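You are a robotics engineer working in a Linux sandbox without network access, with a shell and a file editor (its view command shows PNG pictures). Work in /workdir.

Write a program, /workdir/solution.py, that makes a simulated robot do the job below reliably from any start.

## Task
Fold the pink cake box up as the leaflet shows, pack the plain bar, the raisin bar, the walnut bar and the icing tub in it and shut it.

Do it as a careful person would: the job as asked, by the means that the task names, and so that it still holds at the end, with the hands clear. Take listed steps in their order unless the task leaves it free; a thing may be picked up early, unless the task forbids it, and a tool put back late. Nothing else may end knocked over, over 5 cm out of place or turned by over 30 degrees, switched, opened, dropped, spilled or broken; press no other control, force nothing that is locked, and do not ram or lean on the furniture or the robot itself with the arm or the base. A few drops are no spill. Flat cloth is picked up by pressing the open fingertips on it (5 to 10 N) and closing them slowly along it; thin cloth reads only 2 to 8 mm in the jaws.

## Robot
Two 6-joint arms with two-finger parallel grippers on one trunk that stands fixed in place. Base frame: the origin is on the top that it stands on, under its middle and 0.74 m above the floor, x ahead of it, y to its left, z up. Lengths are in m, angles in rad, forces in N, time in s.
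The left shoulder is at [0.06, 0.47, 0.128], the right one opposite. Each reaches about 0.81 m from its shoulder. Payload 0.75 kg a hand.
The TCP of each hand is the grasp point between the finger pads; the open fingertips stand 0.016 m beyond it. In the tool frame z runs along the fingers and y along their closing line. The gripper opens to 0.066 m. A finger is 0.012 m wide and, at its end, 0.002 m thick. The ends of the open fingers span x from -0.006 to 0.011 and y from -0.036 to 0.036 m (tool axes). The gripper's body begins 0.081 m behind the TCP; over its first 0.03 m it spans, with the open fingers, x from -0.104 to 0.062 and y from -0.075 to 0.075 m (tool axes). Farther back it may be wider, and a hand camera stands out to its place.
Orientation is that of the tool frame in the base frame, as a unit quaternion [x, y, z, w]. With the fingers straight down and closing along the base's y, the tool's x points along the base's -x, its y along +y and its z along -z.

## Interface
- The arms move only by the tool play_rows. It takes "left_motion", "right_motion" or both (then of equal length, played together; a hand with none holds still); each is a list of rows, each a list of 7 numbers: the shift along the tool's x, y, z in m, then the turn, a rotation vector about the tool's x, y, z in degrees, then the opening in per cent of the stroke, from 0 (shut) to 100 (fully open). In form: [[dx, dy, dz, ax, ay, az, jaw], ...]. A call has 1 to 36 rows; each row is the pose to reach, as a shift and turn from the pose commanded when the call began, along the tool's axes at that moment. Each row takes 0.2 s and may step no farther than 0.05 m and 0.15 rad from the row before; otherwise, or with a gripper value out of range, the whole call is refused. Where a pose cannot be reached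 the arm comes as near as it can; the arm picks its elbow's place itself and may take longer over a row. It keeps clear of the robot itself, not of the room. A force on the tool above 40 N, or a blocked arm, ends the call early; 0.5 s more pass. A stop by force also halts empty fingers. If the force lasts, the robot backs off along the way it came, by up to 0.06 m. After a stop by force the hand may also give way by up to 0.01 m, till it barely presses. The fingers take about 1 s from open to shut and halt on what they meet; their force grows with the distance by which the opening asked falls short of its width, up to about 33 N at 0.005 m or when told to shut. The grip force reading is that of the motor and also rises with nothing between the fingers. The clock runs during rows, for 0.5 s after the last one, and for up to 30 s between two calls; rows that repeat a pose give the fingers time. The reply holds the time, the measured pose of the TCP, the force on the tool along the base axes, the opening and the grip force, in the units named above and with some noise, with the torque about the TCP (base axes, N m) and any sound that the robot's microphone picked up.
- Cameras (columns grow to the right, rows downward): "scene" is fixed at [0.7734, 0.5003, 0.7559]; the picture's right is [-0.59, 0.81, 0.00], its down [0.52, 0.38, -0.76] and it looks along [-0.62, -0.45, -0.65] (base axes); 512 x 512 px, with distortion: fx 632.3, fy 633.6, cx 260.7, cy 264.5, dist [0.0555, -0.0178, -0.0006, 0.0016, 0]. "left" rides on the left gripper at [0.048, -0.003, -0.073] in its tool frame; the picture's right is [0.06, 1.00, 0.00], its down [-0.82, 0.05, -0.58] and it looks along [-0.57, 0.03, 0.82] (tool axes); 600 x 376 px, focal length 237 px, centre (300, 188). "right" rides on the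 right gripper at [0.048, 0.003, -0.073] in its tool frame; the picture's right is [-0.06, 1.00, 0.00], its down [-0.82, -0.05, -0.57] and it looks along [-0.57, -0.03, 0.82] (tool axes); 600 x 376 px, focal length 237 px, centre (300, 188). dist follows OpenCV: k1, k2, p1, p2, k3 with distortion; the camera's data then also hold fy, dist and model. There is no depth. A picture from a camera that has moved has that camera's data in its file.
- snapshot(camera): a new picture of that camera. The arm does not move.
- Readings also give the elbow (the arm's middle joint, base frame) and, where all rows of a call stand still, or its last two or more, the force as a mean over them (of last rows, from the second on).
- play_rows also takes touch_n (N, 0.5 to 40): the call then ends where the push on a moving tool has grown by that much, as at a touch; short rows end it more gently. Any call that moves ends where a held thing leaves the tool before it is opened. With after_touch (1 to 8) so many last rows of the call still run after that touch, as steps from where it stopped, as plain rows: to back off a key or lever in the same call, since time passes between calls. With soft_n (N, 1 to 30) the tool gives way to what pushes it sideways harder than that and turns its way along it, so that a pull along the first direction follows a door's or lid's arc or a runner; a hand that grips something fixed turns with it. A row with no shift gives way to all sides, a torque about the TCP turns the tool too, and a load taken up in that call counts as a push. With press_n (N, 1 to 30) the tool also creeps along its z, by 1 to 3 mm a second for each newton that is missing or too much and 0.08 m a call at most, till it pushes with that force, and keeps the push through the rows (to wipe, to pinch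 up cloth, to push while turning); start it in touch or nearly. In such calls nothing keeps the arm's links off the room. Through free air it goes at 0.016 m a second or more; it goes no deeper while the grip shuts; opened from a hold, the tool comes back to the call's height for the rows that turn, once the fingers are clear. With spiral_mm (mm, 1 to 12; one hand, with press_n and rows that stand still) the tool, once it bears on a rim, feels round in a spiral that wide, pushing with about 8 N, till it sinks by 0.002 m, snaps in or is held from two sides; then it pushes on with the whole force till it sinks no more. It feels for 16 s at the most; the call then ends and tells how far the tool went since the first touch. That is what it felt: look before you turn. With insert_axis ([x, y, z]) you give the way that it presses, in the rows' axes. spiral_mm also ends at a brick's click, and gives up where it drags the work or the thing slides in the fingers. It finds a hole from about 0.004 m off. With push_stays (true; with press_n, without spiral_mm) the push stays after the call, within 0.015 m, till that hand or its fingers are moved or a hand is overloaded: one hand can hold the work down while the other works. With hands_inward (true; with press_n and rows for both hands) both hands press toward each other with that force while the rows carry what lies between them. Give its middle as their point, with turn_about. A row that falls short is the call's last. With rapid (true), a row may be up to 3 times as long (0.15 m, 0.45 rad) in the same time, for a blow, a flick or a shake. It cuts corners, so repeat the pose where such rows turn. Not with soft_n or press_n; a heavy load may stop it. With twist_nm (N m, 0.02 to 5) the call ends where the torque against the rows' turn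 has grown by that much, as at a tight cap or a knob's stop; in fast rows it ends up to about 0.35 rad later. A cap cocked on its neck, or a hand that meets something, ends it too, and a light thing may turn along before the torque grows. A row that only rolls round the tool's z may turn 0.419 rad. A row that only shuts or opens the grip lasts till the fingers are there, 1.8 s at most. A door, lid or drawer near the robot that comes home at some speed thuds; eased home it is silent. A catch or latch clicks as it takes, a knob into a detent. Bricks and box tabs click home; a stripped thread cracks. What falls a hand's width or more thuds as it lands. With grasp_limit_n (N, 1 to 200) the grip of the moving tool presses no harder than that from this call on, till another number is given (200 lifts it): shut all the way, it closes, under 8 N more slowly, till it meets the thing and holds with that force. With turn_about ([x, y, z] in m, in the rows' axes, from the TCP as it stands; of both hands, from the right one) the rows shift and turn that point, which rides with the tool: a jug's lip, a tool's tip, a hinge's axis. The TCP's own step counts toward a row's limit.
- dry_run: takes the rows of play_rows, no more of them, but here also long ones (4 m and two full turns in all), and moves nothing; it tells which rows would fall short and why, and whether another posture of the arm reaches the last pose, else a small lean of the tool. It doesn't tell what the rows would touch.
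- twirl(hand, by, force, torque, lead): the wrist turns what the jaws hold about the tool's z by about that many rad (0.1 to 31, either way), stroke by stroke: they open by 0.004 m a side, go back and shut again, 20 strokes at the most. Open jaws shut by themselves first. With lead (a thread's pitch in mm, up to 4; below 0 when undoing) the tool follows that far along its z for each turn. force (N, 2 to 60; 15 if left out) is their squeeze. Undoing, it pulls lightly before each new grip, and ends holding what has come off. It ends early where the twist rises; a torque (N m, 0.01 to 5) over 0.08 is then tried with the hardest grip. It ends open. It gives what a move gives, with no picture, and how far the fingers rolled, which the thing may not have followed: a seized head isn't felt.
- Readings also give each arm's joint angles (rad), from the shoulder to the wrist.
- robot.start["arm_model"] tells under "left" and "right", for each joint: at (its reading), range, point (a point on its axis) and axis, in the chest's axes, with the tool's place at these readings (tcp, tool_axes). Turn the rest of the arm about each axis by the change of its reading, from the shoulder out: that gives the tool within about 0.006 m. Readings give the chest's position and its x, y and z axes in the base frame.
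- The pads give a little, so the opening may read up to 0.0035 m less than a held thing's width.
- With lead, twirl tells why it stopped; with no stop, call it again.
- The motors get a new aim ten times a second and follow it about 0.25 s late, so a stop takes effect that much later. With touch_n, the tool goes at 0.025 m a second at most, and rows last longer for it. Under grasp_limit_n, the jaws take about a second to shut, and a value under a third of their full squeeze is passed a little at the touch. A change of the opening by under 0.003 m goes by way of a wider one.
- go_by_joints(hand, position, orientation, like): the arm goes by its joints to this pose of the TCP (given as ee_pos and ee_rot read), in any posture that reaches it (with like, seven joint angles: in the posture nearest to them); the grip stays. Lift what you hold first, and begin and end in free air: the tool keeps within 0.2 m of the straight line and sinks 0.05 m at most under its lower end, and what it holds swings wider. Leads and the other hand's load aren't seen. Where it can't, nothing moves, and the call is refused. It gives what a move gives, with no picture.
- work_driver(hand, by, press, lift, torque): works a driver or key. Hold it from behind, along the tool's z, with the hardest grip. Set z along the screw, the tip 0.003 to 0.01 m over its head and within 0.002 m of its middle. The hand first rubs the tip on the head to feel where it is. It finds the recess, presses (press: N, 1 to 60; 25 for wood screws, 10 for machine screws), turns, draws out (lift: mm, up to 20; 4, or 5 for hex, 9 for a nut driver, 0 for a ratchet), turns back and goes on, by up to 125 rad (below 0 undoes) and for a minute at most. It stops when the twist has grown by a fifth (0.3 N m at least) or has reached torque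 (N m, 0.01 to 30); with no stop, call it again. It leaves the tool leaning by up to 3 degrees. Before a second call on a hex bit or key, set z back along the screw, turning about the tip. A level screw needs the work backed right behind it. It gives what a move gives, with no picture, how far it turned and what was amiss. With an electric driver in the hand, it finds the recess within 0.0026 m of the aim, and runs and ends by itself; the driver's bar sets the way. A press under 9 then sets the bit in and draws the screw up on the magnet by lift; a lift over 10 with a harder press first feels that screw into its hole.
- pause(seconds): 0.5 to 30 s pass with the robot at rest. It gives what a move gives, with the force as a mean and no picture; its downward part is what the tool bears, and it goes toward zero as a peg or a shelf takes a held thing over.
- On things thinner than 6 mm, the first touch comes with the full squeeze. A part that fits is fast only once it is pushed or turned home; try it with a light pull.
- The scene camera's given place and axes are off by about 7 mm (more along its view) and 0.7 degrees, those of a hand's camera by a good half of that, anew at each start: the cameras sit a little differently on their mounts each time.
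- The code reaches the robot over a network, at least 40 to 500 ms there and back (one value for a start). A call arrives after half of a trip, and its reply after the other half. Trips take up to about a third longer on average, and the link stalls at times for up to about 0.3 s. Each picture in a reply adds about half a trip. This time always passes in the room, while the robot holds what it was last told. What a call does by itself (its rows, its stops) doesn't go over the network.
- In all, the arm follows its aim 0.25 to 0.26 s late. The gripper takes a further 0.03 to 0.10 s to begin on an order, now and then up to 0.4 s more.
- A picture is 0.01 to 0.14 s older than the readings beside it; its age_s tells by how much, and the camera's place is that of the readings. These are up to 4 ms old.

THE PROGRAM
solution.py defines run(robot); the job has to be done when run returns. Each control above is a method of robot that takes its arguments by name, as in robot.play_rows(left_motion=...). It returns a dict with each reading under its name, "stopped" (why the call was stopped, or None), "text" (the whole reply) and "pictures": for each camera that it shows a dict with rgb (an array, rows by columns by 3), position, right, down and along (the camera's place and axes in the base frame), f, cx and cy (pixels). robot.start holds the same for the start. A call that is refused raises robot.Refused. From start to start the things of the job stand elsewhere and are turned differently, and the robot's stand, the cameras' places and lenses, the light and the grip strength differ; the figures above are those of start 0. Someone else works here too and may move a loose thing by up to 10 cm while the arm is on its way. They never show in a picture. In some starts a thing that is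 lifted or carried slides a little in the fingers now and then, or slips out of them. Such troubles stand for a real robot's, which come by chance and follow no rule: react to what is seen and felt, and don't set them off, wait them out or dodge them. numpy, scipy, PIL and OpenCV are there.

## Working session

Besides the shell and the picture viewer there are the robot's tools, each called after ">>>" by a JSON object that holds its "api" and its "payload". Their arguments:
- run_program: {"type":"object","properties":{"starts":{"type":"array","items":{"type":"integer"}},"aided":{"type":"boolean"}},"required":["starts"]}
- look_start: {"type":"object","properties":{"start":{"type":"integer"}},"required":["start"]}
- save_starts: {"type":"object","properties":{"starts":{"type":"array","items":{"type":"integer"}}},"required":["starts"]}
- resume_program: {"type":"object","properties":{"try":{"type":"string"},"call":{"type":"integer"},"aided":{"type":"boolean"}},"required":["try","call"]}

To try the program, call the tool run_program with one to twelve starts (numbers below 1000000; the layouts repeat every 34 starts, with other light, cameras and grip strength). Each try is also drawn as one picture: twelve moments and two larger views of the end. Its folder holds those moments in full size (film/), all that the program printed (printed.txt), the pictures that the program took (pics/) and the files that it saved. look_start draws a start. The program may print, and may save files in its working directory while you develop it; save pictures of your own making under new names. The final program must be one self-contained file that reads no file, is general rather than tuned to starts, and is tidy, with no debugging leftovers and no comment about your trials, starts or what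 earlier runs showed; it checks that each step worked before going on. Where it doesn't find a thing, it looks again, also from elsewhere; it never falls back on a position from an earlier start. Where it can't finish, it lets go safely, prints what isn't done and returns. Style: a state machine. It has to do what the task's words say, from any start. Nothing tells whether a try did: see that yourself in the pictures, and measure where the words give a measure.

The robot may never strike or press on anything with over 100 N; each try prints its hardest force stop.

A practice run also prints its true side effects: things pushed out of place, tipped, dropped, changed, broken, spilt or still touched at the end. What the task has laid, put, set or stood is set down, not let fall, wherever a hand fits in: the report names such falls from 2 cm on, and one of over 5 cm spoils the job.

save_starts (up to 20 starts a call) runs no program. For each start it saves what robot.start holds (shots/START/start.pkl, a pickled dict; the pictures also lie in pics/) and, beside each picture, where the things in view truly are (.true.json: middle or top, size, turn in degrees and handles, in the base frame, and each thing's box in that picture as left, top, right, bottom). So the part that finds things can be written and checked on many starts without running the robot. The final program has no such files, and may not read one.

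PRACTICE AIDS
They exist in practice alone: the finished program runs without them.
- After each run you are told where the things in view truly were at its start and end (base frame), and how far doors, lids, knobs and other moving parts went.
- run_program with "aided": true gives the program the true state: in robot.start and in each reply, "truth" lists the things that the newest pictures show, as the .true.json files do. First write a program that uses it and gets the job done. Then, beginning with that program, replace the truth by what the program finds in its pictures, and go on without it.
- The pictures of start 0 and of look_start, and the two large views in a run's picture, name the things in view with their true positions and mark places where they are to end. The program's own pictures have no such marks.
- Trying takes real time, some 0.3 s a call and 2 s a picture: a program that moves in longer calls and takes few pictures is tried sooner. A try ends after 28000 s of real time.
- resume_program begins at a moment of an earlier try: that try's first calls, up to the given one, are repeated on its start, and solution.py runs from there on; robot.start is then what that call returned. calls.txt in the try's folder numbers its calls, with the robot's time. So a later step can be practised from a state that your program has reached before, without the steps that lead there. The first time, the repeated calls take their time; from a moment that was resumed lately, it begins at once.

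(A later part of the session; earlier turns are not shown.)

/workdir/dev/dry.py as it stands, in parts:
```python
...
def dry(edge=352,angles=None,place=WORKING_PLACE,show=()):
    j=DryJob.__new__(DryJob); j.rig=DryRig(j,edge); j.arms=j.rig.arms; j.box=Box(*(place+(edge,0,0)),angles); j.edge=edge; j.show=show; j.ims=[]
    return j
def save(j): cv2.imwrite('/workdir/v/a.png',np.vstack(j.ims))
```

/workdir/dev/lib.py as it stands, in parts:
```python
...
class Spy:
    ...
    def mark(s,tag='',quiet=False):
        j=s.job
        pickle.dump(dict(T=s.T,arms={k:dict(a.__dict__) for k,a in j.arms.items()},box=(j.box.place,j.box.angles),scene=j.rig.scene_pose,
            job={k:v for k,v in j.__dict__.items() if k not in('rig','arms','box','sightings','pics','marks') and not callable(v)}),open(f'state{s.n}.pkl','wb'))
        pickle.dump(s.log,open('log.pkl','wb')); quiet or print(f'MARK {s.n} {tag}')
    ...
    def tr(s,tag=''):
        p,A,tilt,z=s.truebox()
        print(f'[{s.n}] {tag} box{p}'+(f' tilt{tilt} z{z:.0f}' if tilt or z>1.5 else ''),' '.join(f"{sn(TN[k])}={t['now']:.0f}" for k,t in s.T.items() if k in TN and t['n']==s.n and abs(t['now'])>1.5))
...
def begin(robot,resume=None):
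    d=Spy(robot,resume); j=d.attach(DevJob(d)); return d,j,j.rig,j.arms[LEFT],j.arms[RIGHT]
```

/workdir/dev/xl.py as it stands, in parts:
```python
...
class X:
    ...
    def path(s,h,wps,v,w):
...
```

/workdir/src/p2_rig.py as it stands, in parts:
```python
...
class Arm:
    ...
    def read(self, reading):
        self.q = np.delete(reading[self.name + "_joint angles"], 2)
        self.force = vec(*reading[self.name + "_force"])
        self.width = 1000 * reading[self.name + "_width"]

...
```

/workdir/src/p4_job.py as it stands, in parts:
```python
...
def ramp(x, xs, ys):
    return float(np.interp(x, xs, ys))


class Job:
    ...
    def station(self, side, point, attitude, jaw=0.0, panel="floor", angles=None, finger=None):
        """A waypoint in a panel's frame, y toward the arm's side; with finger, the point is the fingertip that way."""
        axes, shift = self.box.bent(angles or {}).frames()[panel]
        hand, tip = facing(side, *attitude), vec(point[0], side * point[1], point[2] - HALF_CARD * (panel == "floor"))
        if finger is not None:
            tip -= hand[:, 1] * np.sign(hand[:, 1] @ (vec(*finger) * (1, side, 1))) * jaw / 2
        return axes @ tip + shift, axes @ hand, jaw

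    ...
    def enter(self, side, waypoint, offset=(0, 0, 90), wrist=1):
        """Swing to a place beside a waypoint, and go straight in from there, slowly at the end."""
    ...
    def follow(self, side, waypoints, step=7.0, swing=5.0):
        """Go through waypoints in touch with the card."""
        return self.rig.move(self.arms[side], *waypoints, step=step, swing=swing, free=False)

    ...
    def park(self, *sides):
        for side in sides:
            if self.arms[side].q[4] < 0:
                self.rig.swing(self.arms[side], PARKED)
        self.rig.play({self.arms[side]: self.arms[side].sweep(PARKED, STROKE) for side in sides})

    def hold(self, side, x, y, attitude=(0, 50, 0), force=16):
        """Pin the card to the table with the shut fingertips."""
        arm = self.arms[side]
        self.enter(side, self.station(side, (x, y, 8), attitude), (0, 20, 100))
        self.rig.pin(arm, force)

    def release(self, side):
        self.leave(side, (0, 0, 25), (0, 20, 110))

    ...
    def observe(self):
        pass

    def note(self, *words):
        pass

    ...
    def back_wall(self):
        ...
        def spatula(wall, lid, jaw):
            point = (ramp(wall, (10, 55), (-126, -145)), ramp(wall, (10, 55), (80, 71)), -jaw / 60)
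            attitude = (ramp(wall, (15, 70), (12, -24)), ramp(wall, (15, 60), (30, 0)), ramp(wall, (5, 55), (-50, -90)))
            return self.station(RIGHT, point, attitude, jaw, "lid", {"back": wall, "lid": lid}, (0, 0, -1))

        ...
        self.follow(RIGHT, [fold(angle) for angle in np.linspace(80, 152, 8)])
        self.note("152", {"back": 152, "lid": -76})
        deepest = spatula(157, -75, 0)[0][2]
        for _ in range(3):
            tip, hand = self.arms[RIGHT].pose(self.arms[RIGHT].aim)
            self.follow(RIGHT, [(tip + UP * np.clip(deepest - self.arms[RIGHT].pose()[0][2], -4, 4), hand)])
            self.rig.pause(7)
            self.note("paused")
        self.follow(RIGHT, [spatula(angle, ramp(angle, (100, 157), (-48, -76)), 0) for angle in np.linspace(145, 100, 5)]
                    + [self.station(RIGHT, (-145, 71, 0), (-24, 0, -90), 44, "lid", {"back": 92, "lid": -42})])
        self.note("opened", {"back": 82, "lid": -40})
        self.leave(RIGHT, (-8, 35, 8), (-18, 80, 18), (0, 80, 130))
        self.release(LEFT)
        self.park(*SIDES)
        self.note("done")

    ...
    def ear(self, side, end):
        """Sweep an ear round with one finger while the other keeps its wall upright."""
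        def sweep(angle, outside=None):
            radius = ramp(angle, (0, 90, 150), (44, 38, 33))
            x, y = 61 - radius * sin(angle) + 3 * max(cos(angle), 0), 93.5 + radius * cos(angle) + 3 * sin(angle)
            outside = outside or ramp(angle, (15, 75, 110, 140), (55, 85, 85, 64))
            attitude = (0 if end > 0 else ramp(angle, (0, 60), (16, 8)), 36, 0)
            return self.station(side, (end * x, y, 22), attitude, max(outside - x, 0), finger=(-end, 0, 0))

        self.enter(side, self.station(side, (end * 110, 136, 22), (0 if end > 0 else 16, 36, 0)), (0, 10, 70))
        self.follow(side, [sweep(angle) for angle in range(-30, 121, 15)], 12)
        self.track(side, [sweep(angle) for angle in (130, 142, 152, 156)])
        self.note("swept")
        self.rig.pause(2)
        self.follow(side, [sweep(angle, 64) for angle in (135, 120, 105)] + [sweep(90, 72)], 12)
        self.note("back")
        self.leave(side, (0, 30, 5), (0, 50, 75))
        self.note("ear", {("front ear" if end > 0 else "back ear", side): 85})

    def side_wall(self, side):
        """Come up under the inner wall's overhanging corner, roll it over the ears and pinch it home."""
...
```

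```bash
cd /workdir; grep -v "^drag" runs/033_start12/printed.txt | head -62 | grep -v "l tip\[-[0-9].*w0"
```

```text
[65]  box[255. -98.  26.] 
[70] seesaw box[257. -98.  25.] tilt16 z14 
[70]     l tip[ 99.5 -72.  -14.1] F[-0.7 -0.5  2.1] w0
[78] under box[258. -96.  24.] tilt19 z17 
[78]     r tip[-110.8  -67.2   28.4] F[ 0.1 -0.4  1.6] w59
[87] held box[252. -94.  23.] front=2 be-=14 back=13 wing-=10
[87]     l tip[ 29.9 -14.3   6.1] F[ 0.7  4.5 21.8] w0
[89] raised box[251. -93.  22.] be-=5 back=69 lid=4 wing-=10
[89]     r tip[-64.2 -71.3  89.2] F[-0.7 -0.2 -4.2] w60
[89]     l tip[ 29.  -14.4   6.3] F[-0.1  0.6 19.7] w0
[91] gripped box[251. -93.  22.] be-=5 back=74 lid=2 wing-=7
[91]     r tip[-86.  -70.8  82.8] F[2.9 0.1 0.2] w1
[93] 152 box[253. -93.  23.] be-=-26 back=150 lid=-70 wing-=7
[93]     r tip[-15.  -73.4  56.3] F[-13.9  -7.1  18.2] w1
[93]     l tip[ 30.7 -14.5   6.2] F[ 1.9  2.5 20.7] w0
[96] paused box[253. -93.  23.] be-=-43 back=155 lid=-75 wing-=6
[96]     r tip[-12.9 -73.6  51.4] F[-8.5 -4.9 16.4] w1
[96]     l tip[ 30.4 -14.3   6.9] F[ 2.8  1.4 20.5] w0
[99] paused box[253. -93.  23.] be-=-43 back=155 lid=-75 wing-=6
[102] paused box[253. -92.  23.] be-=-43 back=155 lid=-75 wing-=6
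[104] opened box[253. -93.  23.] be-=-23 back=83 lid=-44 wing-=7
[104]     r tip[-77.6 -70.8  79.5] F[ 2.6 -1.  -2.7] w44
[104]     l tip[ 31.5 -13.7   6.1] F[ 0.8  3.8 20.7] w0
[110] done box[253. -93.  23.] be-=-23 back=82 lid=-44 wing-=7
[111]  box[253. -93.  23.] be-=-23 back=82 lid=-44 wing-=7
MARK 111 back
[126]  box[272. -91.   2.] be-=-23 be+=-28 wing-=7 wing+=-10
MARK 127 dragged
[145] over box[269. -92.   1.] fe-=-20 front=148 back=82 fe+=-20 be+=-28 lid=-43 wing+=-10
[145]     r tip[ 22.7 -14.1  24.6] F[ 3.4 -1.4 11.8] w0
[147] paused box[269. -92.   1.] fe-=-43 front=154 back=82 fe+=-43 be+=-28 lid=-43 wing+=-10
[149] rest box[269. -92.   0.] fe-=-21 front=92 back=82 fe+=-21 be+=-28 lid=-43 wing+=-10
[149]     r tip[ 73.9 -15.   43.7] F[-3.3 -2.   0.8] w0
[153]  box[269. -93.   0.] fe-=-21 front=92 be-=-22 lid=-43 wing-=7
MARK 153 front
[167] swept box[269. -93.   0.] fe-=158 front=89 back=82 fe+=-21 be+=-28 lid=-43
[167]     r tip[ 56.5 -64.7  23. ] F[-1.2 -1.1  0. ] w14
[170] back box[269. -93.   0.] fe-=90 front=86 be-=-22 back=82 fe+=-21 be+=-28 lid=-43
[170]     r tip[ 47.8 -95.8  22.7] F[ 1.9  1.3 -2.2] w48
[172] ear box[269. -93.   0.] fe-=89 front=86 back=82 fe+=-21 be+=-28 lid=-43
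[172]     r tip[  48.4 -145.1   99.1] F[ 0.3 -0.2 -2.1] w48
[183] swept box[271. -91.   1.] fe-=89 front=86 be-=157 back=85 fe+=-21 be+=-28 lid=-54 wing-=50
[183]     r tip[-56.1 -65.4  22.9] F[-0.7 -5.9 -2.6] w13
[186] back box[271. -91.   1.] fe-=89 front=86 be-=89 back=82 fe+=-21 be+=-28 wing-=25
[186]     r tip[-48.6 -99.1  21. ] F[ 1.7  1.  -1.9] w49
[188] ear box[271. -91.   1.] front=86 be-=89 back=82 fe+=-21 be+=-28 wing-=25
[188]     r tip[ -46.4 -147.6   98.5] F[ 0.3  0.7 -2.4] w49
[191]  box[271. -91.   1.] fe-=89 front=86 be-=89 lid=-45 wing-=25
MARK 191 ears
[205] swept box[271. -91.   1.] fe-=89 front=89 be-=89 back=82 fe+=160
[205]     r tip[ -8.9 -26.3   4.4] F[ 0.9 -1.9 16.2] w0
[205]     l tip[56.  64.5 21.8] F[-2.3  2.5  0.7] w14
[208] back box[271. -91.   1.] fe-=89 front=85 be-=89 back=82 fe+=91
[208]     l tip[49.  97.2 19. ] F[ 2.4 -2.8 -3.2] w49
[210] ear box[271. -91.   1.] fe-=89 front=85 be-=89 back=82 fe+=89
[210]     l tip[ 50.1 146.6  92.7] F[ 0.   0.2 -1.6] w49
[219] swept box[278. -98.   0.] tilt1 z3 fe-=88 front=85 be-=88 back=89 fe+=89 be+=172 wing+=-41
[219]     r tip[ -3.6 -31.    5.1] F[ 0.1 -9.  22. ] w0
[219]     l tip[-57.8  66.8  20.1] F[-4.2 15.4 -3.4] w18
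[222] back box[275. -98.   2.] fe-=88 front=85 be-=88 back=85 fe+=89 be+=99 wing+=-19
```

```bash
cd /workdir
python3 - <<'E'
s=open('src/p4_job.py').read()
old=s[s.index("        self.follow(RIGHT, [spatula(angle, ramp(angle, (100, 157)"):s.index('        self.note("opened"')]
new='''        self.follow(RIGHT, [spatula(angle, 81 - angle, 0) for angle in (145, 130, 115, 100)]
                    + [self.station(RIGHT, (-145, 71, 0), (-24, 0, -90), 44, "lid", {"back": 92, "lid": -24})])
'''
s=s.replace(old,new).replace('self.note("opened", {"back": 82, "lid": -40})','self.note("opened", {"back": 85, "lid": -28})')
old=s[s.index("        def sweep(angle, outside=None):"):s.index("        self.follow(side, [sweep(angle) for angle in range(-30")]
new='''        heading = 0 if end > 0 else 22

        def sweep(angle, outside=None):
            radius = ramp(angle, (0, 90, 150), (44, 38, 32))
            x, y = 61 - radius * sin(angle) + 3 * max(cos(angle), 0), 93.5 + radius * cos(angle) + 3 * sin(angle)
            outside = outside or ramp(angle, (15, 75, 110, 140), (55, 80, 80, 64))
            jaw = (outside - x) * cos(heading) + max(93.5 - y, 0) * sin(heading)
            return self.station(side, (end * x, y, 24), (heading, 33, 0), max(jaw, 0), finger=(-end, 0, 0))

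        self.enter(side, self.station(side, (end * 112, 136, 24), (heading, 33, 0)), (0, 10, 70))
'''
s=s.replace(old,new)
open('src/p4_job.py','w').write(s)
E
cat > solution.py <<'E'
import sys; sys.path.insert(0,'/workdir/dev')
from lib import *
def run(robot):
    d,j,rig,L,R=begin(robot,('033_start12',267)); j.observe(); d.tr()
    j.pics=j.marks=True
    j.side_wall(LEFT); j.park(*SIDES); j.observe(); d.tr(); d.mark('side')
E
cat > dev/t_dry.py <<'E'
from dry import *
for edge in(303,):
    j=dry(edge,{'back':84,'lid':-30,'front':88},show=('swept',)); j.qs=True
    for side in SIDES:
        j.hold(-side,-8,25,(20,62,0)); j.ear(side,-1); j.release(-side); j.park(*SIDES); j.note('parked')
    save(j)
E
cd dev; python3 t_dry.py
```

```text
swept r[82, 57, -147] l[28, 49, -64] r.SELF=8@3 r.f-/wing-=12@3
back r[75, 60, -149] l[28, 49, -64] r.rail/fe-=11@10
ear r[60, 73, -134] l[28, 49, -64] r.f+/be-=0@11
parked  
swept r[40, 41, -93] l[89, 44, -127] l.cam/items=10@18 l.f+/wing+=10@16 l.f-/wing+=11@16
back r[40, 41, -93] l[87, 47, -130] l.rail/fe+=11@23
ear r[40, 41, -93] l[76, 52, -119] l.f-/be+=0@24
parked  
```

>>> {"api": "resume_program", "payload": {"try": "033_start12", "call": 267, "aided": true}}

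```text
start 12: the program ran to its end; ended at 556 s after 38 calls; force stops 0; side effects: none; picture: runs/034_start12/film.png
truly, at the start (base frame, m): pink cake box middle [0.168, -0.125, 0.001], turned 85.0 degrees; plain bar middle [0.207, 0.283, 0.02], turned 98.0 degrees; pink cake box inside top [0.164, -0.125, 0.002], turned 85.0 degrees; raisin bar middle [0.134, 0.288, 0.02], turned 90.0 degrees; walnut bar middle [0.064, 0.27, 0.02], turned 99.0 degrees; icing tub middle [-0.006, 0.268, 0.021], turned 95.0 degrees; pink cake box left front ear middle [0.245, -0.253, 0.001], turned to -0.0 degrees (shut 90.0, open 0.0); pink cake box left inner wall middle [0.151, -0.31, 0.001], turned to 0.0 degrees (shut 90.0, open 0.0); pink cake box left wall top middle [0.154, -0.28, 0.001], turned to 0.0 degrees (shut 90.0, open 0.0); small cutting board middle [0.102, 0.278, 0.005], turned 95.0 degrees; pink cake box left outer wall middle [0.157, -0.249, 0.001], turned to 0.0 degrees (shut 90.0, open 0.0); pink cake box front wall middle [0.257, -0.133, 0.001], turned to 0.0 degrees (shut 90.0, open 0.0); pink cake box left back ear middle [0.07, -0.237, 0.001], turned to 0.0 degrees (shut 90.0, open 0.0)
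truly, at the end (base frame, m): pink cake box middle [0.274, -0.093, 0.001], turned 91.0 degrees; plain bar middle [0.207, 0.283, 0.02], turned 98.0 degrees; pink cake box inside top [0.27, -0.093, 0.002], turned 91.0 degrees; raisin bar middle [0.134, 0.288, 0.02], turned 90.0 degrees; walnut bar middle [0.064, 0.27, 0.02], turned 99.0 degrees; icing tub middle [-0.006, 0.268, 0.021], turned 95.0 degrees; pink cake box left lid wing middle [0.17, -0.203, 0.105], turned to 11.6 degrees (shut 90.0, open 0.0); pink cake box left wall top middle [0.276, -0.187, 0.058], turned to 83.1 degrees (shut 90.0, open 0.0); pink cake box left outer wall middle [0.276, -0.189, 0.03], turned to 89.5 degrees (shut 90.0, open 0.0); pink cake box left inner wall middle [0.276, -0.184, 0.031], turned to 96.1 degrees (shut 90.0, open 0.0); small cutting board middle [0.102, 0.278, 0.005], turned 95.0 degrees; pink cake box tuck flap middle [0.106, -0.096, 0.16], turned to -0.0 degrees (shut 90.0, open 0.0); pink cake box lid middle [0.167, -0.095, 0.1], turned to -41.0 degrees (shut 90.0, open 0.0); pink cake box front wall middle [0.337, -0.092, 0.029], turned to 87.2 degrees (shut 90.0, open 0.0); pink cake box back wall middle [0.211, -0.094, 0.03], turned to 85.8 degrees (shut 90.0, open 0.0)
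truly, parts that move: pink cake box left front ear turns from 90 (shut) to 0 (open) degrees: -0 at the start, -41.4 to 154.5 on the way, 89.5 at the end; pink cake box left inner wall turns from 90 (shut) to 0 (open) degrees: 0 at the start, 0 to 103.9 on the way, 96.1 at the end; pink cake box left wall top turns from 90 (shut) to 0 (open) degrees: 0 at the start, 0 to 99 on the way, 83.1 at the end; pink cake box left outer wall turns from 90 (shut) to 0 (open) degrees: 0 at the start, -0.3 to 90.5 on the way, 89.5 at the end; pink cake box front wall turns from 90 (shut) to 0 (open) degrees: 0 at the start, -0.5 to 153.1 on the way, 87.2 at the end; pink cake box left back ear turns from 90 (shut) to 0 (open) degrees: 0 at the start, -43.6 to 156.2 on the way, 89.5 at the end; pink cake box left lid wing turns from 90 (shut) to 0 (open) degrees: 0 at the start, 0 to 31.8 on the way, 11.6 at the end; pink cake box back wall turns from 90 (shut) to 0 (open) degrees: -0 at the start, -1.2 to 155.2 on the way, 85.8 at the end
[268]  box[275. -92.   2.] fe-=90 in-=100 top-=79 out-=90 front=89 be-=90 lid=-40 wing-=12
[282] up box[275. -93.   2.] fe-=90 in-=96 top-=83 out-=90 front=89 be-=90 back=84 out+=78 top+=16 in+=7
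[282]     r tip[ -8.6 -28.3   4.6] F[ 1.6  0.8 16.1] w0
[282]     l tip[ -0.1 120.5  87.6] F[-1.2  3.1  0.1] w43
[287] nearly box[275. -93.   2.] in-=96 top-=83 out-=90 be-=90 back=84 out+=90 fe+=90 be+=90 top+=49 in+=14
[287]     l tip[ 0.6 89.7 62.2] F[-1.3  2.5  1.1] w57
[290] level box[275. -93.   2.] fe-=90 in-=96 top-=83 out-=90 be-=90 back=84 out+=90 fe+=90 be+=90 top+=77 in+=13
[290]     l tip[-0.6 80.  49.2] F[-2.2  3.   1.2] w46
[294] dipped box[275. -92.   2.] in-=96 top-=83 front=89 back=85 out+=90 fe+=90 be+=90 top+=95 in+=24 wing-=12 wing+=-6
[294]     r tip[ -6.8 -95.4 150.2] F[ 0.1  0.8 -2.6] w0
[294]     l tip[-0.5 81.9 37.8] F[-2.2  3.1  1.1] w37
[298] down box[273. -92.   1.] top-=83 front=89 back=86 out+=89 fe+=90 be+=90 top+=96 in+=68 wing-=12 wing+=-6
[298]     l tip[-0.7 90.5 23.4] F[ 1.3 -3.9  3.5] w15
[300] pinched box[274. -95.   1.] tilt1 z4 top-=83 front=87 back=86 out+=90 fe+=90 be+=90 top+=70 in+=110 wing-=12 wing+=-6
[300]     l tip[-0.  92.8 25.7] F[-0.3  0.7 -2.3] w5
[302] let go box[274. -93.   1.] top-=83 front=87 back=86 out+=90 fe+=90 be+=90 top+=74 in+=103 wing-=12 wing+=-6
[305]  box[274. -93.   1.] fe-=90 in-=96 top-=83 out-=90 front=87 be-=90 lid=-41 wing-=12
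MARK 305 side
```

```bash
cd /workdir; ls; wc -l src/*.py dev/*.py
```

```text
__pycache__
cal
dev
geo.py
pics
rect.py
runs
shots
solution.py
src
start0
v
  112 src/p0_math.py
   79 src/p1_blank.py
  217 src/p2_rig.py
  235 src/p3_vision.py
  275 src/p4_job.py
   11 dev/base.py
   73 dev/dry.py
   23 dev/e1.py
   15 dev/e10.py
   19 dev/e11.py
   18 dev/e2.py
   22 dev/e3.py
   19 dev/e4.py
   11 dev/e5.py
   17 dev/e6.py
   19 dev/e7.py
    9 dev/e8.py
   18 dev/e9.py
   33 dev/errfit.py
   21 dev/ex.py
   78 dev/fitcal.py
   33 dev/kin.py
   75 dev/lib.py
  107 dev/model.py
   19 dev/prof.py
   31 dev/servo.py
   24 dev/servo2.py
   18 dev/show.py
   33 dev/st.py
    8 dev/t.py
    6 dev/t_dry.py
   16 dev/t_edge.py
   12 dev/t_k.py
    7 dev/t_scene.py
   16 dev/t_self.py
   16 dev/t_tips.py
   99 dev/xl.py
 1844 total
```

```bash
cd /workdir; cat src/p0_math.py src/p1_blank.py
```

```text
"""Fold the pink cake box, pack it and shut it.

Lengths are in mm, hinge and tool angles in degrees, joint angles in rad. A side is +1 (left) or -1 (right).
The box frame lies in the middle of the box's floor, x toward the front wall, y toward the left wall.
"""
import cv2
import numpy as np
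from scipy import ndimage
from scipy.optimize import least_squares
from scipy.spatial.transform import Rotation

LEFT, RIGHT = 1, -1
SIDES = (RIGHT, LEFT)
UP = np.array([0.0, 0.0, 1.0])


class Failed(Exception):
    """A step cannot be finished."""


# ---------------------------------------------------------------- geometry

def vec(*values):
    return np.array(values, float)


def unit(v):
    return v / (np.linalg.norm(v, axis=-1, keepdims=True) + 1e-12)


def turn(rotvec):
    return Rotation.from_rotvec(rotvec).as_matrix()


def turn_of(matrix):
    return Rotation.from_matrix(matrix).as_rotvec()


def rx(a):
    c, s = np.cos(a), np.sin(a)
    return np.array([[1, 0, 0], [0, c, -s], [0, s, c]])


def ry(a):
    c, s = np.cos(a), np.sin(a)
    return np.array([[c, 0, s], [0, 1, 0], [-s, 0, c]])


def rz(a):
    c, s = np.cos(a), np.sin(a)
    return np.array([[c, -s, 0], [s, c, 0], [0, 0, 1]])


def sin(degrees):
    return np.sin(np.radians(degrees))


def cos(degrees):
    return np.cos(np.radians(degrees))


def wrap(angle, period=360.0):
    return (angle + period / 2) % period - period / 2


# ---------------------------------------------------------------- the arms' kinematics

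TOOL_AXES = np.array([[0, 0, 1.0], [0, 1, 0], [-1, 0, 0]])
UPPER_ARM, ELBOW_OFFSET, FOREARM, HAND, FINGERTIP = 300.0, 60.0, 300.0, 199.7, 16.0
JOINT_RANGE = np.array([[-3.05, 3.05], [-1.81, 1.22], [0.04, 3.1], [-3.05, 3.05], [-1.83, 2.19], [-3.05, 3.05]])
STROKE = 66.0


def tool(heading, pitch, roll=0.0):
    """The fingers point along a heading, pitch below level; with no roll the jaws close level, camera beneath."""
    return rz(np.radians(heading)) @ ry(np.radians(pitch)) @ TOOL_AXES @ rz(np.radians(roll))


def chain(side, q):
    """Axes and places of the six joints, and the pose of the fingertips."""
    shoulder = vec(60, 470 * side, 128)
    waist = rz(-side * q[0])
    elbow = shoulder + waist @ ry(q[1]) @ vec(ELBOW_OFFSET, 0, UPPER_ARM)
    forearm = waist @ ry(q[1] + q[2] - np.pi / 2) @ rx(-side * q[3])
    wrist = elbow + forearm[:, 0] * FOREARM
    hand = forearm @ ry(q[4]) @ rx(-side * q[5]) @ TOOL_AXES
    axes = np.array([-side * UP, waist[:, 1], waist[:, 1], -side * forearm[:, 0], forearm[:, 1], -side * hand[:, 2]])
    places = np.array([shoulder, shoulder, elbow, wrist, wrist, wrist])
    return axes, places, wrist + hand[:, 2] * (HAND + FINGERTIP), hand


def forward(side, q):
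    return chain(side, q)[2:]


def inverse(side, tip, hand, near):
    """The joint angles nearest to near that put the fingertips at a pose."""
    wrist = tip - hand[:, 2] * (HAND + FINGERTIP) - vec(60, 470 * side, 128)
    upper, bend = np.hypot(UPPER_ARM, ELBOW_OFFSET), np.arctan2(ELBOW_OFFSET, UPPER_ARM)
    reach = np.linalg.norm(wrist)
    if reach > upper + FOREARM - 0.5:
        raise Failed("a pose is out of reach")
    heading = np.arctan2(wrist[1], wrist[0])
    lift = np.arccos((upper ** 2 + reach ** 2 - FOREARM ** 2) / (2 * upper * reach))
    q1 = np.arctan2(np.hypot(*wrist[:2]), wrist[2]) - lift - bend
    q2 = np.pi + bend - np.arccos((upper ** 2 + FOREARM ** 2 - reach ** 2) / (2 * upper * FOREARM))
    m = (rz(heading) @ ry(q1 + q2 - np.pi / 2)).T @ hand @ TOOL_AXES.T
    options = [vec(-side * heading, q1, q2, -side * np.arctan2(g * m[1, 0], -g * m[2, 0]),
                   g * np.arccos(np.clip(m[0, 0], -1, 1)), -side * np.arctan2(g * m[0, 1], g * m[0, 2]))
               for g in (1, -1)]
    return min(options, key=lambda q: np.abs(wrap(q - near, 2 * np.pi))[3:] @ vec(1, 1, 0.3))


# ---------------------------------------------------------------- the blank

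def blank_panels():
    """Each panel's parent, a point on its crease, the crease's axis and its outline, on the flat blank."""
    def across(*half):
        return list(half) + [(x, -y) for x, y in reversed(half)]

    panels = {
        "floor": (None, None, None, across((-61, 96), (61, 96))),
        "front": ("floor", (61, 0), (0, -1), across((61, 93.5), (117, 93.5), (117, 10), (110, 7), (107, 0.1))),
        "back": ("floor", (-61, 0), (0, 1), across((-118, 93.5), (-61, 93.5))),
        "lid": ("back", (-118, 0), (0, 1), across((-238, 88), (-118, 88))),
        "tuck": ("lid", (-238, 0), (0, 1), across((-289, 70), (-285, 79.5), (-276, 83.5), (-238, 83.5))),
    }
    ear = [(63, 93.5), (115.5, 93.5), (113.5, 125), (100.5, 150), (66, 150), (63, 147)]
    wing = [(-119.5, 88), (-124.5, 101), (-137.5, 115), (-155, 127.5), (-171, 136), (-215, 136), (-231.5, 88)]
    for s in SIDES:
        for kind, parent, crease, outline in (
                ("front ear", "front", 93.5, ear),
                ("back ear", "back", 93.5, [(-x, y) for x, y in ear]),
                ("wing", "lid", 88, wing),
                ("outer", "floor", 96, [(-61, 96), (61, 96), (61, 153), (-61, 153)]),
                ("top", ("outer", s), 153, [(-59, 153), (59, 153), (59, 157.7), (-59, 157.7)]),
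                ("inner", ("top", s), 157.7, [(-57.5, 157.7), (57.5, 157.7), (55.5, 213), (-55.5, 213)])):
            panels[kind, s] = (parent, (0, s * crease), (s, 0), [(x, s * y) for x, y in outline])
    return panels


PANELS = blank_panels()
HINGES = [name for name in PANELS if name != "floor"]
HALF_CARD = 1.0


def rim_samples(outline, spacing=4.0):
    """Points along an outline, each with the outline's direction there."""
    corners = np.array([(x, y, 0.0) for x, y in outline])
    points, ways = [], []
    for a, b in zip(corners, np.roll(corners, -1, 0)):
        count = int(np.linalg.norm(b - a) / spacing)
        points += [a + (b - a) * (k + 0.5) / count for k in range(count)]
        ways += [unit(b - a)] * count
    return np.array(points), np.array(ways)


RIMS = {name: rim_samples(panel[3]) for name, panel in PANELS.items()}


class Box:
    """Where the box lies and how far each crease is bent."""

    def __init__(self, x, y, yaw, angles=None):
        self.place = vec(x, y, yaw)
        self.angles = {name: 0.0 for name in HINGES} | (angles or {})

    def bent(self, angles):
        return Box(*self.place, self.angles | angles)

    @property
    def axes(self):
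        return rz(np.radians(self.place[2]))

    def at(self, *point):
        return self.axes @ vec(*point) + vec(*self.place[:2], 0)

    def frames(self):
        """For each panel, the turn and shift that take its place on the flat blank into the base frame."""
        frames = {"floor": (self.axes, self.at(0, 0, HALF_CARD))}
        for name in HINGES:
            parent, crease, axis, _ = PANELS[name]
            axes, shift = frames[parent]
            bend, crease = turn(vec(*axis, 0) * np.radians(self.angles[name])), vec(*crease, 0)
            frames[name] = (axes @ bend, shift + axes @ (crease - bend @ crease))
        return frames

    def outlines(self):
        return {name: np.array([(x, y, 0.0) for x, y in PANELS[name][3]]) @ axes.T + shift
                for name, (axes, shift) in self.frames().items()}
```

```bash
cd /workdir; cat src/p2_rig.py
```

```text
# ---------------------------------------------------------------- moving the arms

JOINT_FRICTION = vec(1.7, 12, 8, 2.7, 4, 2.7) / 1000
JOINT_STIFFNESS = vec(70, 170, 185, 100, 130, 9) * 1000
ROWS_PER_CALL = 36


def camera_mount(side):
    """Place and axes of a hand's camera in the frame of the fingertips."""
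    along = unit(vec(-0.574, 0.034 * side, 0.818))
    right = vec(0.06 * side, 0.998, 0)
    right = unit(right - along * (right @ along))
    return vec(47.7, -2.7 * side, -73.2 - FINGERTIP), np.column_stack([right, np.cross(along, right), along])


def sag(side, q):
    """How far each joint's command lies beyond the joint when it only bears the arm."""
    axes, places, _, hand = chain(side, q)

    def rise(joint, arm):
        return np.cross(axes[joint], arm)[2]

    return vec(0, 44e-6 * rise(1, places[3] - places[1]), 23e-6 * rise(2, places[3] - places[2]),
               rise(3, 0.010 * hand[:, 2] - 0.0023 * hand[:, 0]), rise(4, 0.004 * hand[:, 2] - 0.001 * hand[:, 0]), 0)


def give(side, q, force):
    """How far each joint's command must lead for the fingertips to push with a force."""
    axes, places, tip, _ = chain(side, q)
    return np.cross(axes, tip - places) @ force / JOINT_STIFFNESS


class Arm:
    """One arm: its readings, their errors, and what it is believed to have been told."""

    def __init__(self, side, reading):
        self.side, self.name = side, "left" if side == LEFT else "right"
        self.errors = np.zeros(15)  # joint offsets, shift of the base, shift and turn of the camera
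        self.way = np.zeros(6)  # the way each joint last went, -1 to 1
        self.jaw = STROKE
        self.read(reading)
        self.resync()

    def read(self, reading):
        self.q = np.delete(reading[self.name + "_joint angles"], 2)
        self.force = vec(*reading[self.name + "_force"])
        self.width = 1000 * reading[self.name + "_width"]

    def resync(self):
        """Take the arm as standing free where it is read."""
        self.aim = self.q.copy()
        self.told = self.q + sag(self.side, self.q) + JOINT_FRICTION * self.way

    def relocate(self, aim):
        """Take the command as lying elsewhere than was believed."""
        self.aim, self.told = aim, self.told + aim - self.aim

    def pose(self, q=None, errors=None):
        """True pose of the fingertips."""
        errors = self.errors if errors is None else errors
        tip, hand = forward(self.side, (self.q if q is None else q) + errors[:6])
        return tip + errors[6:9], hand

    def camera(self, q, errors=None):
        errors = self.errors if errors is None else errors
        (tip, hand), (place, axes) = self.pose(q, errors), camera_mount(self.side)
        return tip + hand @ (place + errors[9:12]), hand @ turn(errors[12:15]) @ axes

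    def joints(self, tip, hand, near=None):
        near = self.aim if near is None else near
        return inverse(self.side, tip - self.errors[6:9], hand, near) - self.errors[:6]

    def leaning(self, waypoint, force):
        """The waypoint to command so that the fingertips rest at this one while they push with a force."""
        tip, hand, jaw = waypoint
        q = self.joints(tip, hand)
        return (*self.pose(q + give(self.side, q, force)), jaw)

    def line(self, waypoints, step=20.0, swing=7.0, after=None):
        """Rows along straight lines through (tip, hand, jaw) waypoints; None keeps a part as it is."""
        q, jaw = after[-1] if after else (self.aim, self.jaw)
        (tip, hand), rows = self.pose(q), []
        for waypoint in waypoints:
            new_tip, new_hand, new_jaw = (*waypoint, None, None)[:3]
            shift = np.zeros(3) if new_tip is None else new_tip - tip
            twist = np.zeros(3) if new_hand is None else turn_of(new_hand @ hand.T)
            opening = 0.0 if new_jaw is None else new_jaw - jaw
            count = int(max(np.linalg.norm(shift) / step, np.degrees(np.linalg.norm(twist)) / swing,
                            abs(opening) / 13) + 0.999) or 1
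            for k in np.arange(1, count + 1) / count:
                q = self.joints(tip + shift * k, turn(twist * k) @ hand, q)
                rows.append((q, jaw + opening * k))
            tip, hand, jaw = tip + shift, turn(twist) @ hand, jaw + opening
        return rows

    def still(self, count):
        return [(self.aim, self.jaw)] * count

    def sweep(self, goal, jaw=None):
        """Rows straight through the joints to a posture."""
        poses = [forward(self.side, self.aim + (goal - self.aim) * k / 12) for k in range(13)]
        count = int(12 * max(max(np.linalg.norm(b[0] - a[0]) / 36, np.linalg.norm(turn_of(b[1] @ a[1].T)) / 0.115)
                             for a, b in zip(poses, poses[1:]))) + 1
        return [(self.aim + (goal - self.aim) * (k + 1) / count, self.jaw if jaw is None else jaw)
                for k in range(count)]

    def encode(self, rows):
        """Rows as the robot takes them, led by what sag and friction will take away."""
        tip, hand = forward(self.side, self.told)
        origin, motion = tip - hand[:, 2] * FINGERTIP, []
        for q, jaw in rows:
            if (q < JOINT_RANGE[:, 0]).any() or (q > JOINT_RANGE[:, 1]).any():
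                raise Failed(f"a pose is beyond the joints of the {self.name} arm")
            self.way = np.clip(self.way + (q - self.aim) / 0.002, -1, 1)
            self.aim, self.jaw = q, jaw
            self.told = q + sag(self.side, q) + JOINT_FRICTION * self.way
            new_tip, new_hand = forward(self.side, self.told)
            shift = hand.T @ (new_tip - new_hand[:, 2] * FINGERTIP - origin) / 1000
            motion.append([*map(float, shift), *map(float, np.degrees(turn_of(hand.T @ new_hand))),
                           float(np.clip(100 * jaw / STROKE, 0, 100))])
        return motion


class Rig:
    """Both arms and the cameras."""

    def __init__(self, robot):
        self.robot = robot
        self.arms = {side: Arm(side, robot.start) for side in SIDES}
        self.scene_pose = None
        self.reply = robot.start

    def take(self, reply):
        self.reply = reply
        for arm in self.arms.values():
            arm.read(reply)

    def play(self, rows, free=True, **options):
        """Play rows of one arm or both; tells why they were stopped, if they were."""
        length = max(map(len, rows.values()))
        rows = {arm: own + own[-1:] * (length - len(own)) for arm, own in rows.items()}
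        for first in range(0, length, ROWS_PER_CALL):
            motions = {arm.name + "_motion": arm.encode(own[first:first + ROWS_PER_CALL]) for arm, own in rows.items()}
            self.take(self.robot.play_rows(**motions, **options))
            if self.reply["stopped"]:
                break
        if free or self.reply["stopped"]:
            for arm in rows:
                arm.resync()
        return self.reply["stopped"]

    def move(self, arm, *waypoints, step=20.0, swing=7.0, free=True, **options):
        return self.play({arm: arm.line(waypoints, step, swing)}, free, **options)

    def settle(self, arm, tip, hand, tolerance=1.2):
        """Take out what a move through free air has left undone."""
        for _ in range(3):
            now_tip, now_hand = arm.pose()
            if np.linalg.norm(now_tip - tip) < tolerance and np.linalg.norm(turn_of(hand @ now_hand.T)) < 0.02:
                break
            self.move(arm, (tip, hand), (None,))

    def reach(self, arm, *waypoints, **options):
        self.move(arm, *waypoints, **options)
        self.settle(arm, *waypoints[-1][:2])

    def swing(self, arm, goal, jaw=None):
        """Go to a posture straight through the joints."""
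        if goal[4] * arm.q[4] < 0:
            tip, hand = forward(arm.side, goal)
            self.take(self.robot.go_by_joints(
                hand=arm.name, position=list(map(float, (tip - hand[:, 2] * FINGERTIP) / 1000)),
                orientation=list(map(float, Rotation.from_matrix(hand).as_quat())),
                like=list(map(float, np.insert(goal, 2, 0.0)))))
            arm.resync()
        self.play({arm: arm.sweep(goal, jaw)})

    def swing_to(self, arm, tip, hand, jaw=None, wrist=1):
        """Swing to a pose with the wrist bent the usual way (1) or the other (-1)."""
        goal = arm.joints(tip, hand)
        if goal[4] * wrist < 0:
            goal = arm.joints(tip, hand, goal * vec(1, 1, 1, 1, -1, 1) + vec(0, 0, 0, np.pi, 0, np.pi))
        self.swing(arm, goal, jaw)

    def press(self, rows, force):
        """Play rows while pressing down on what lies just below the fingertips."""
        down = unit(sum(forward(arm.side, arm.told)[1].T @ -UP for arm in rows))
        self.play(rows, False, press_n=force, insert_axis=list(map(float, down)))
        for arm in rows:
            (tip, hand), sunk = arm.pose(arm.aim), arm.pose(arm.q + give(arm.side, arm.q, -force * UP))[0]
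            arm.relocate(arm.joints(vec(tip[0], tip[1], sunk[2]), hand))

    def pin(self, arm, force):
        """Press straight down on what lies just below the fingertips, and keep pressing."""
        tip, hand = forward(arm.side, arm.told)
        way = unit(forward(arm.side, arm.told + give(arm.side, arm.told, -UP))[0] - tip)
        self.play({arm: arm.still(12)}, False, press_n=float(force * -way[2]), push_stays=True,
                  insert_axis=list(map(float, hand.T @ way)))
        arm.relocate(arm.q + give(arm.side, arm.q, -force * UP))

    def pause(self, seconds):
        self.take(self.robot.pause(seconds=seconds))

    def look(self, arm=None):
        """A new picture of a hand's camera, or of the scene camera."""
        name = arm.name if arm else "scene"
        view = View(self.robot.snapshot(camera=name)["pictures"][name])
        if arm:
            place, axes = camera_mount(arm.side)
            hand = view.axes @ axes.T
            view.arm, view.q = arm, inverse(arm.side, view.place - hand @ place, hand, arm.q)
            view.place, view.axes = arm.camera(view.q)
        elif self.scene_pose:
            view.place, view.axes = self.scene_pose
        return view
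```

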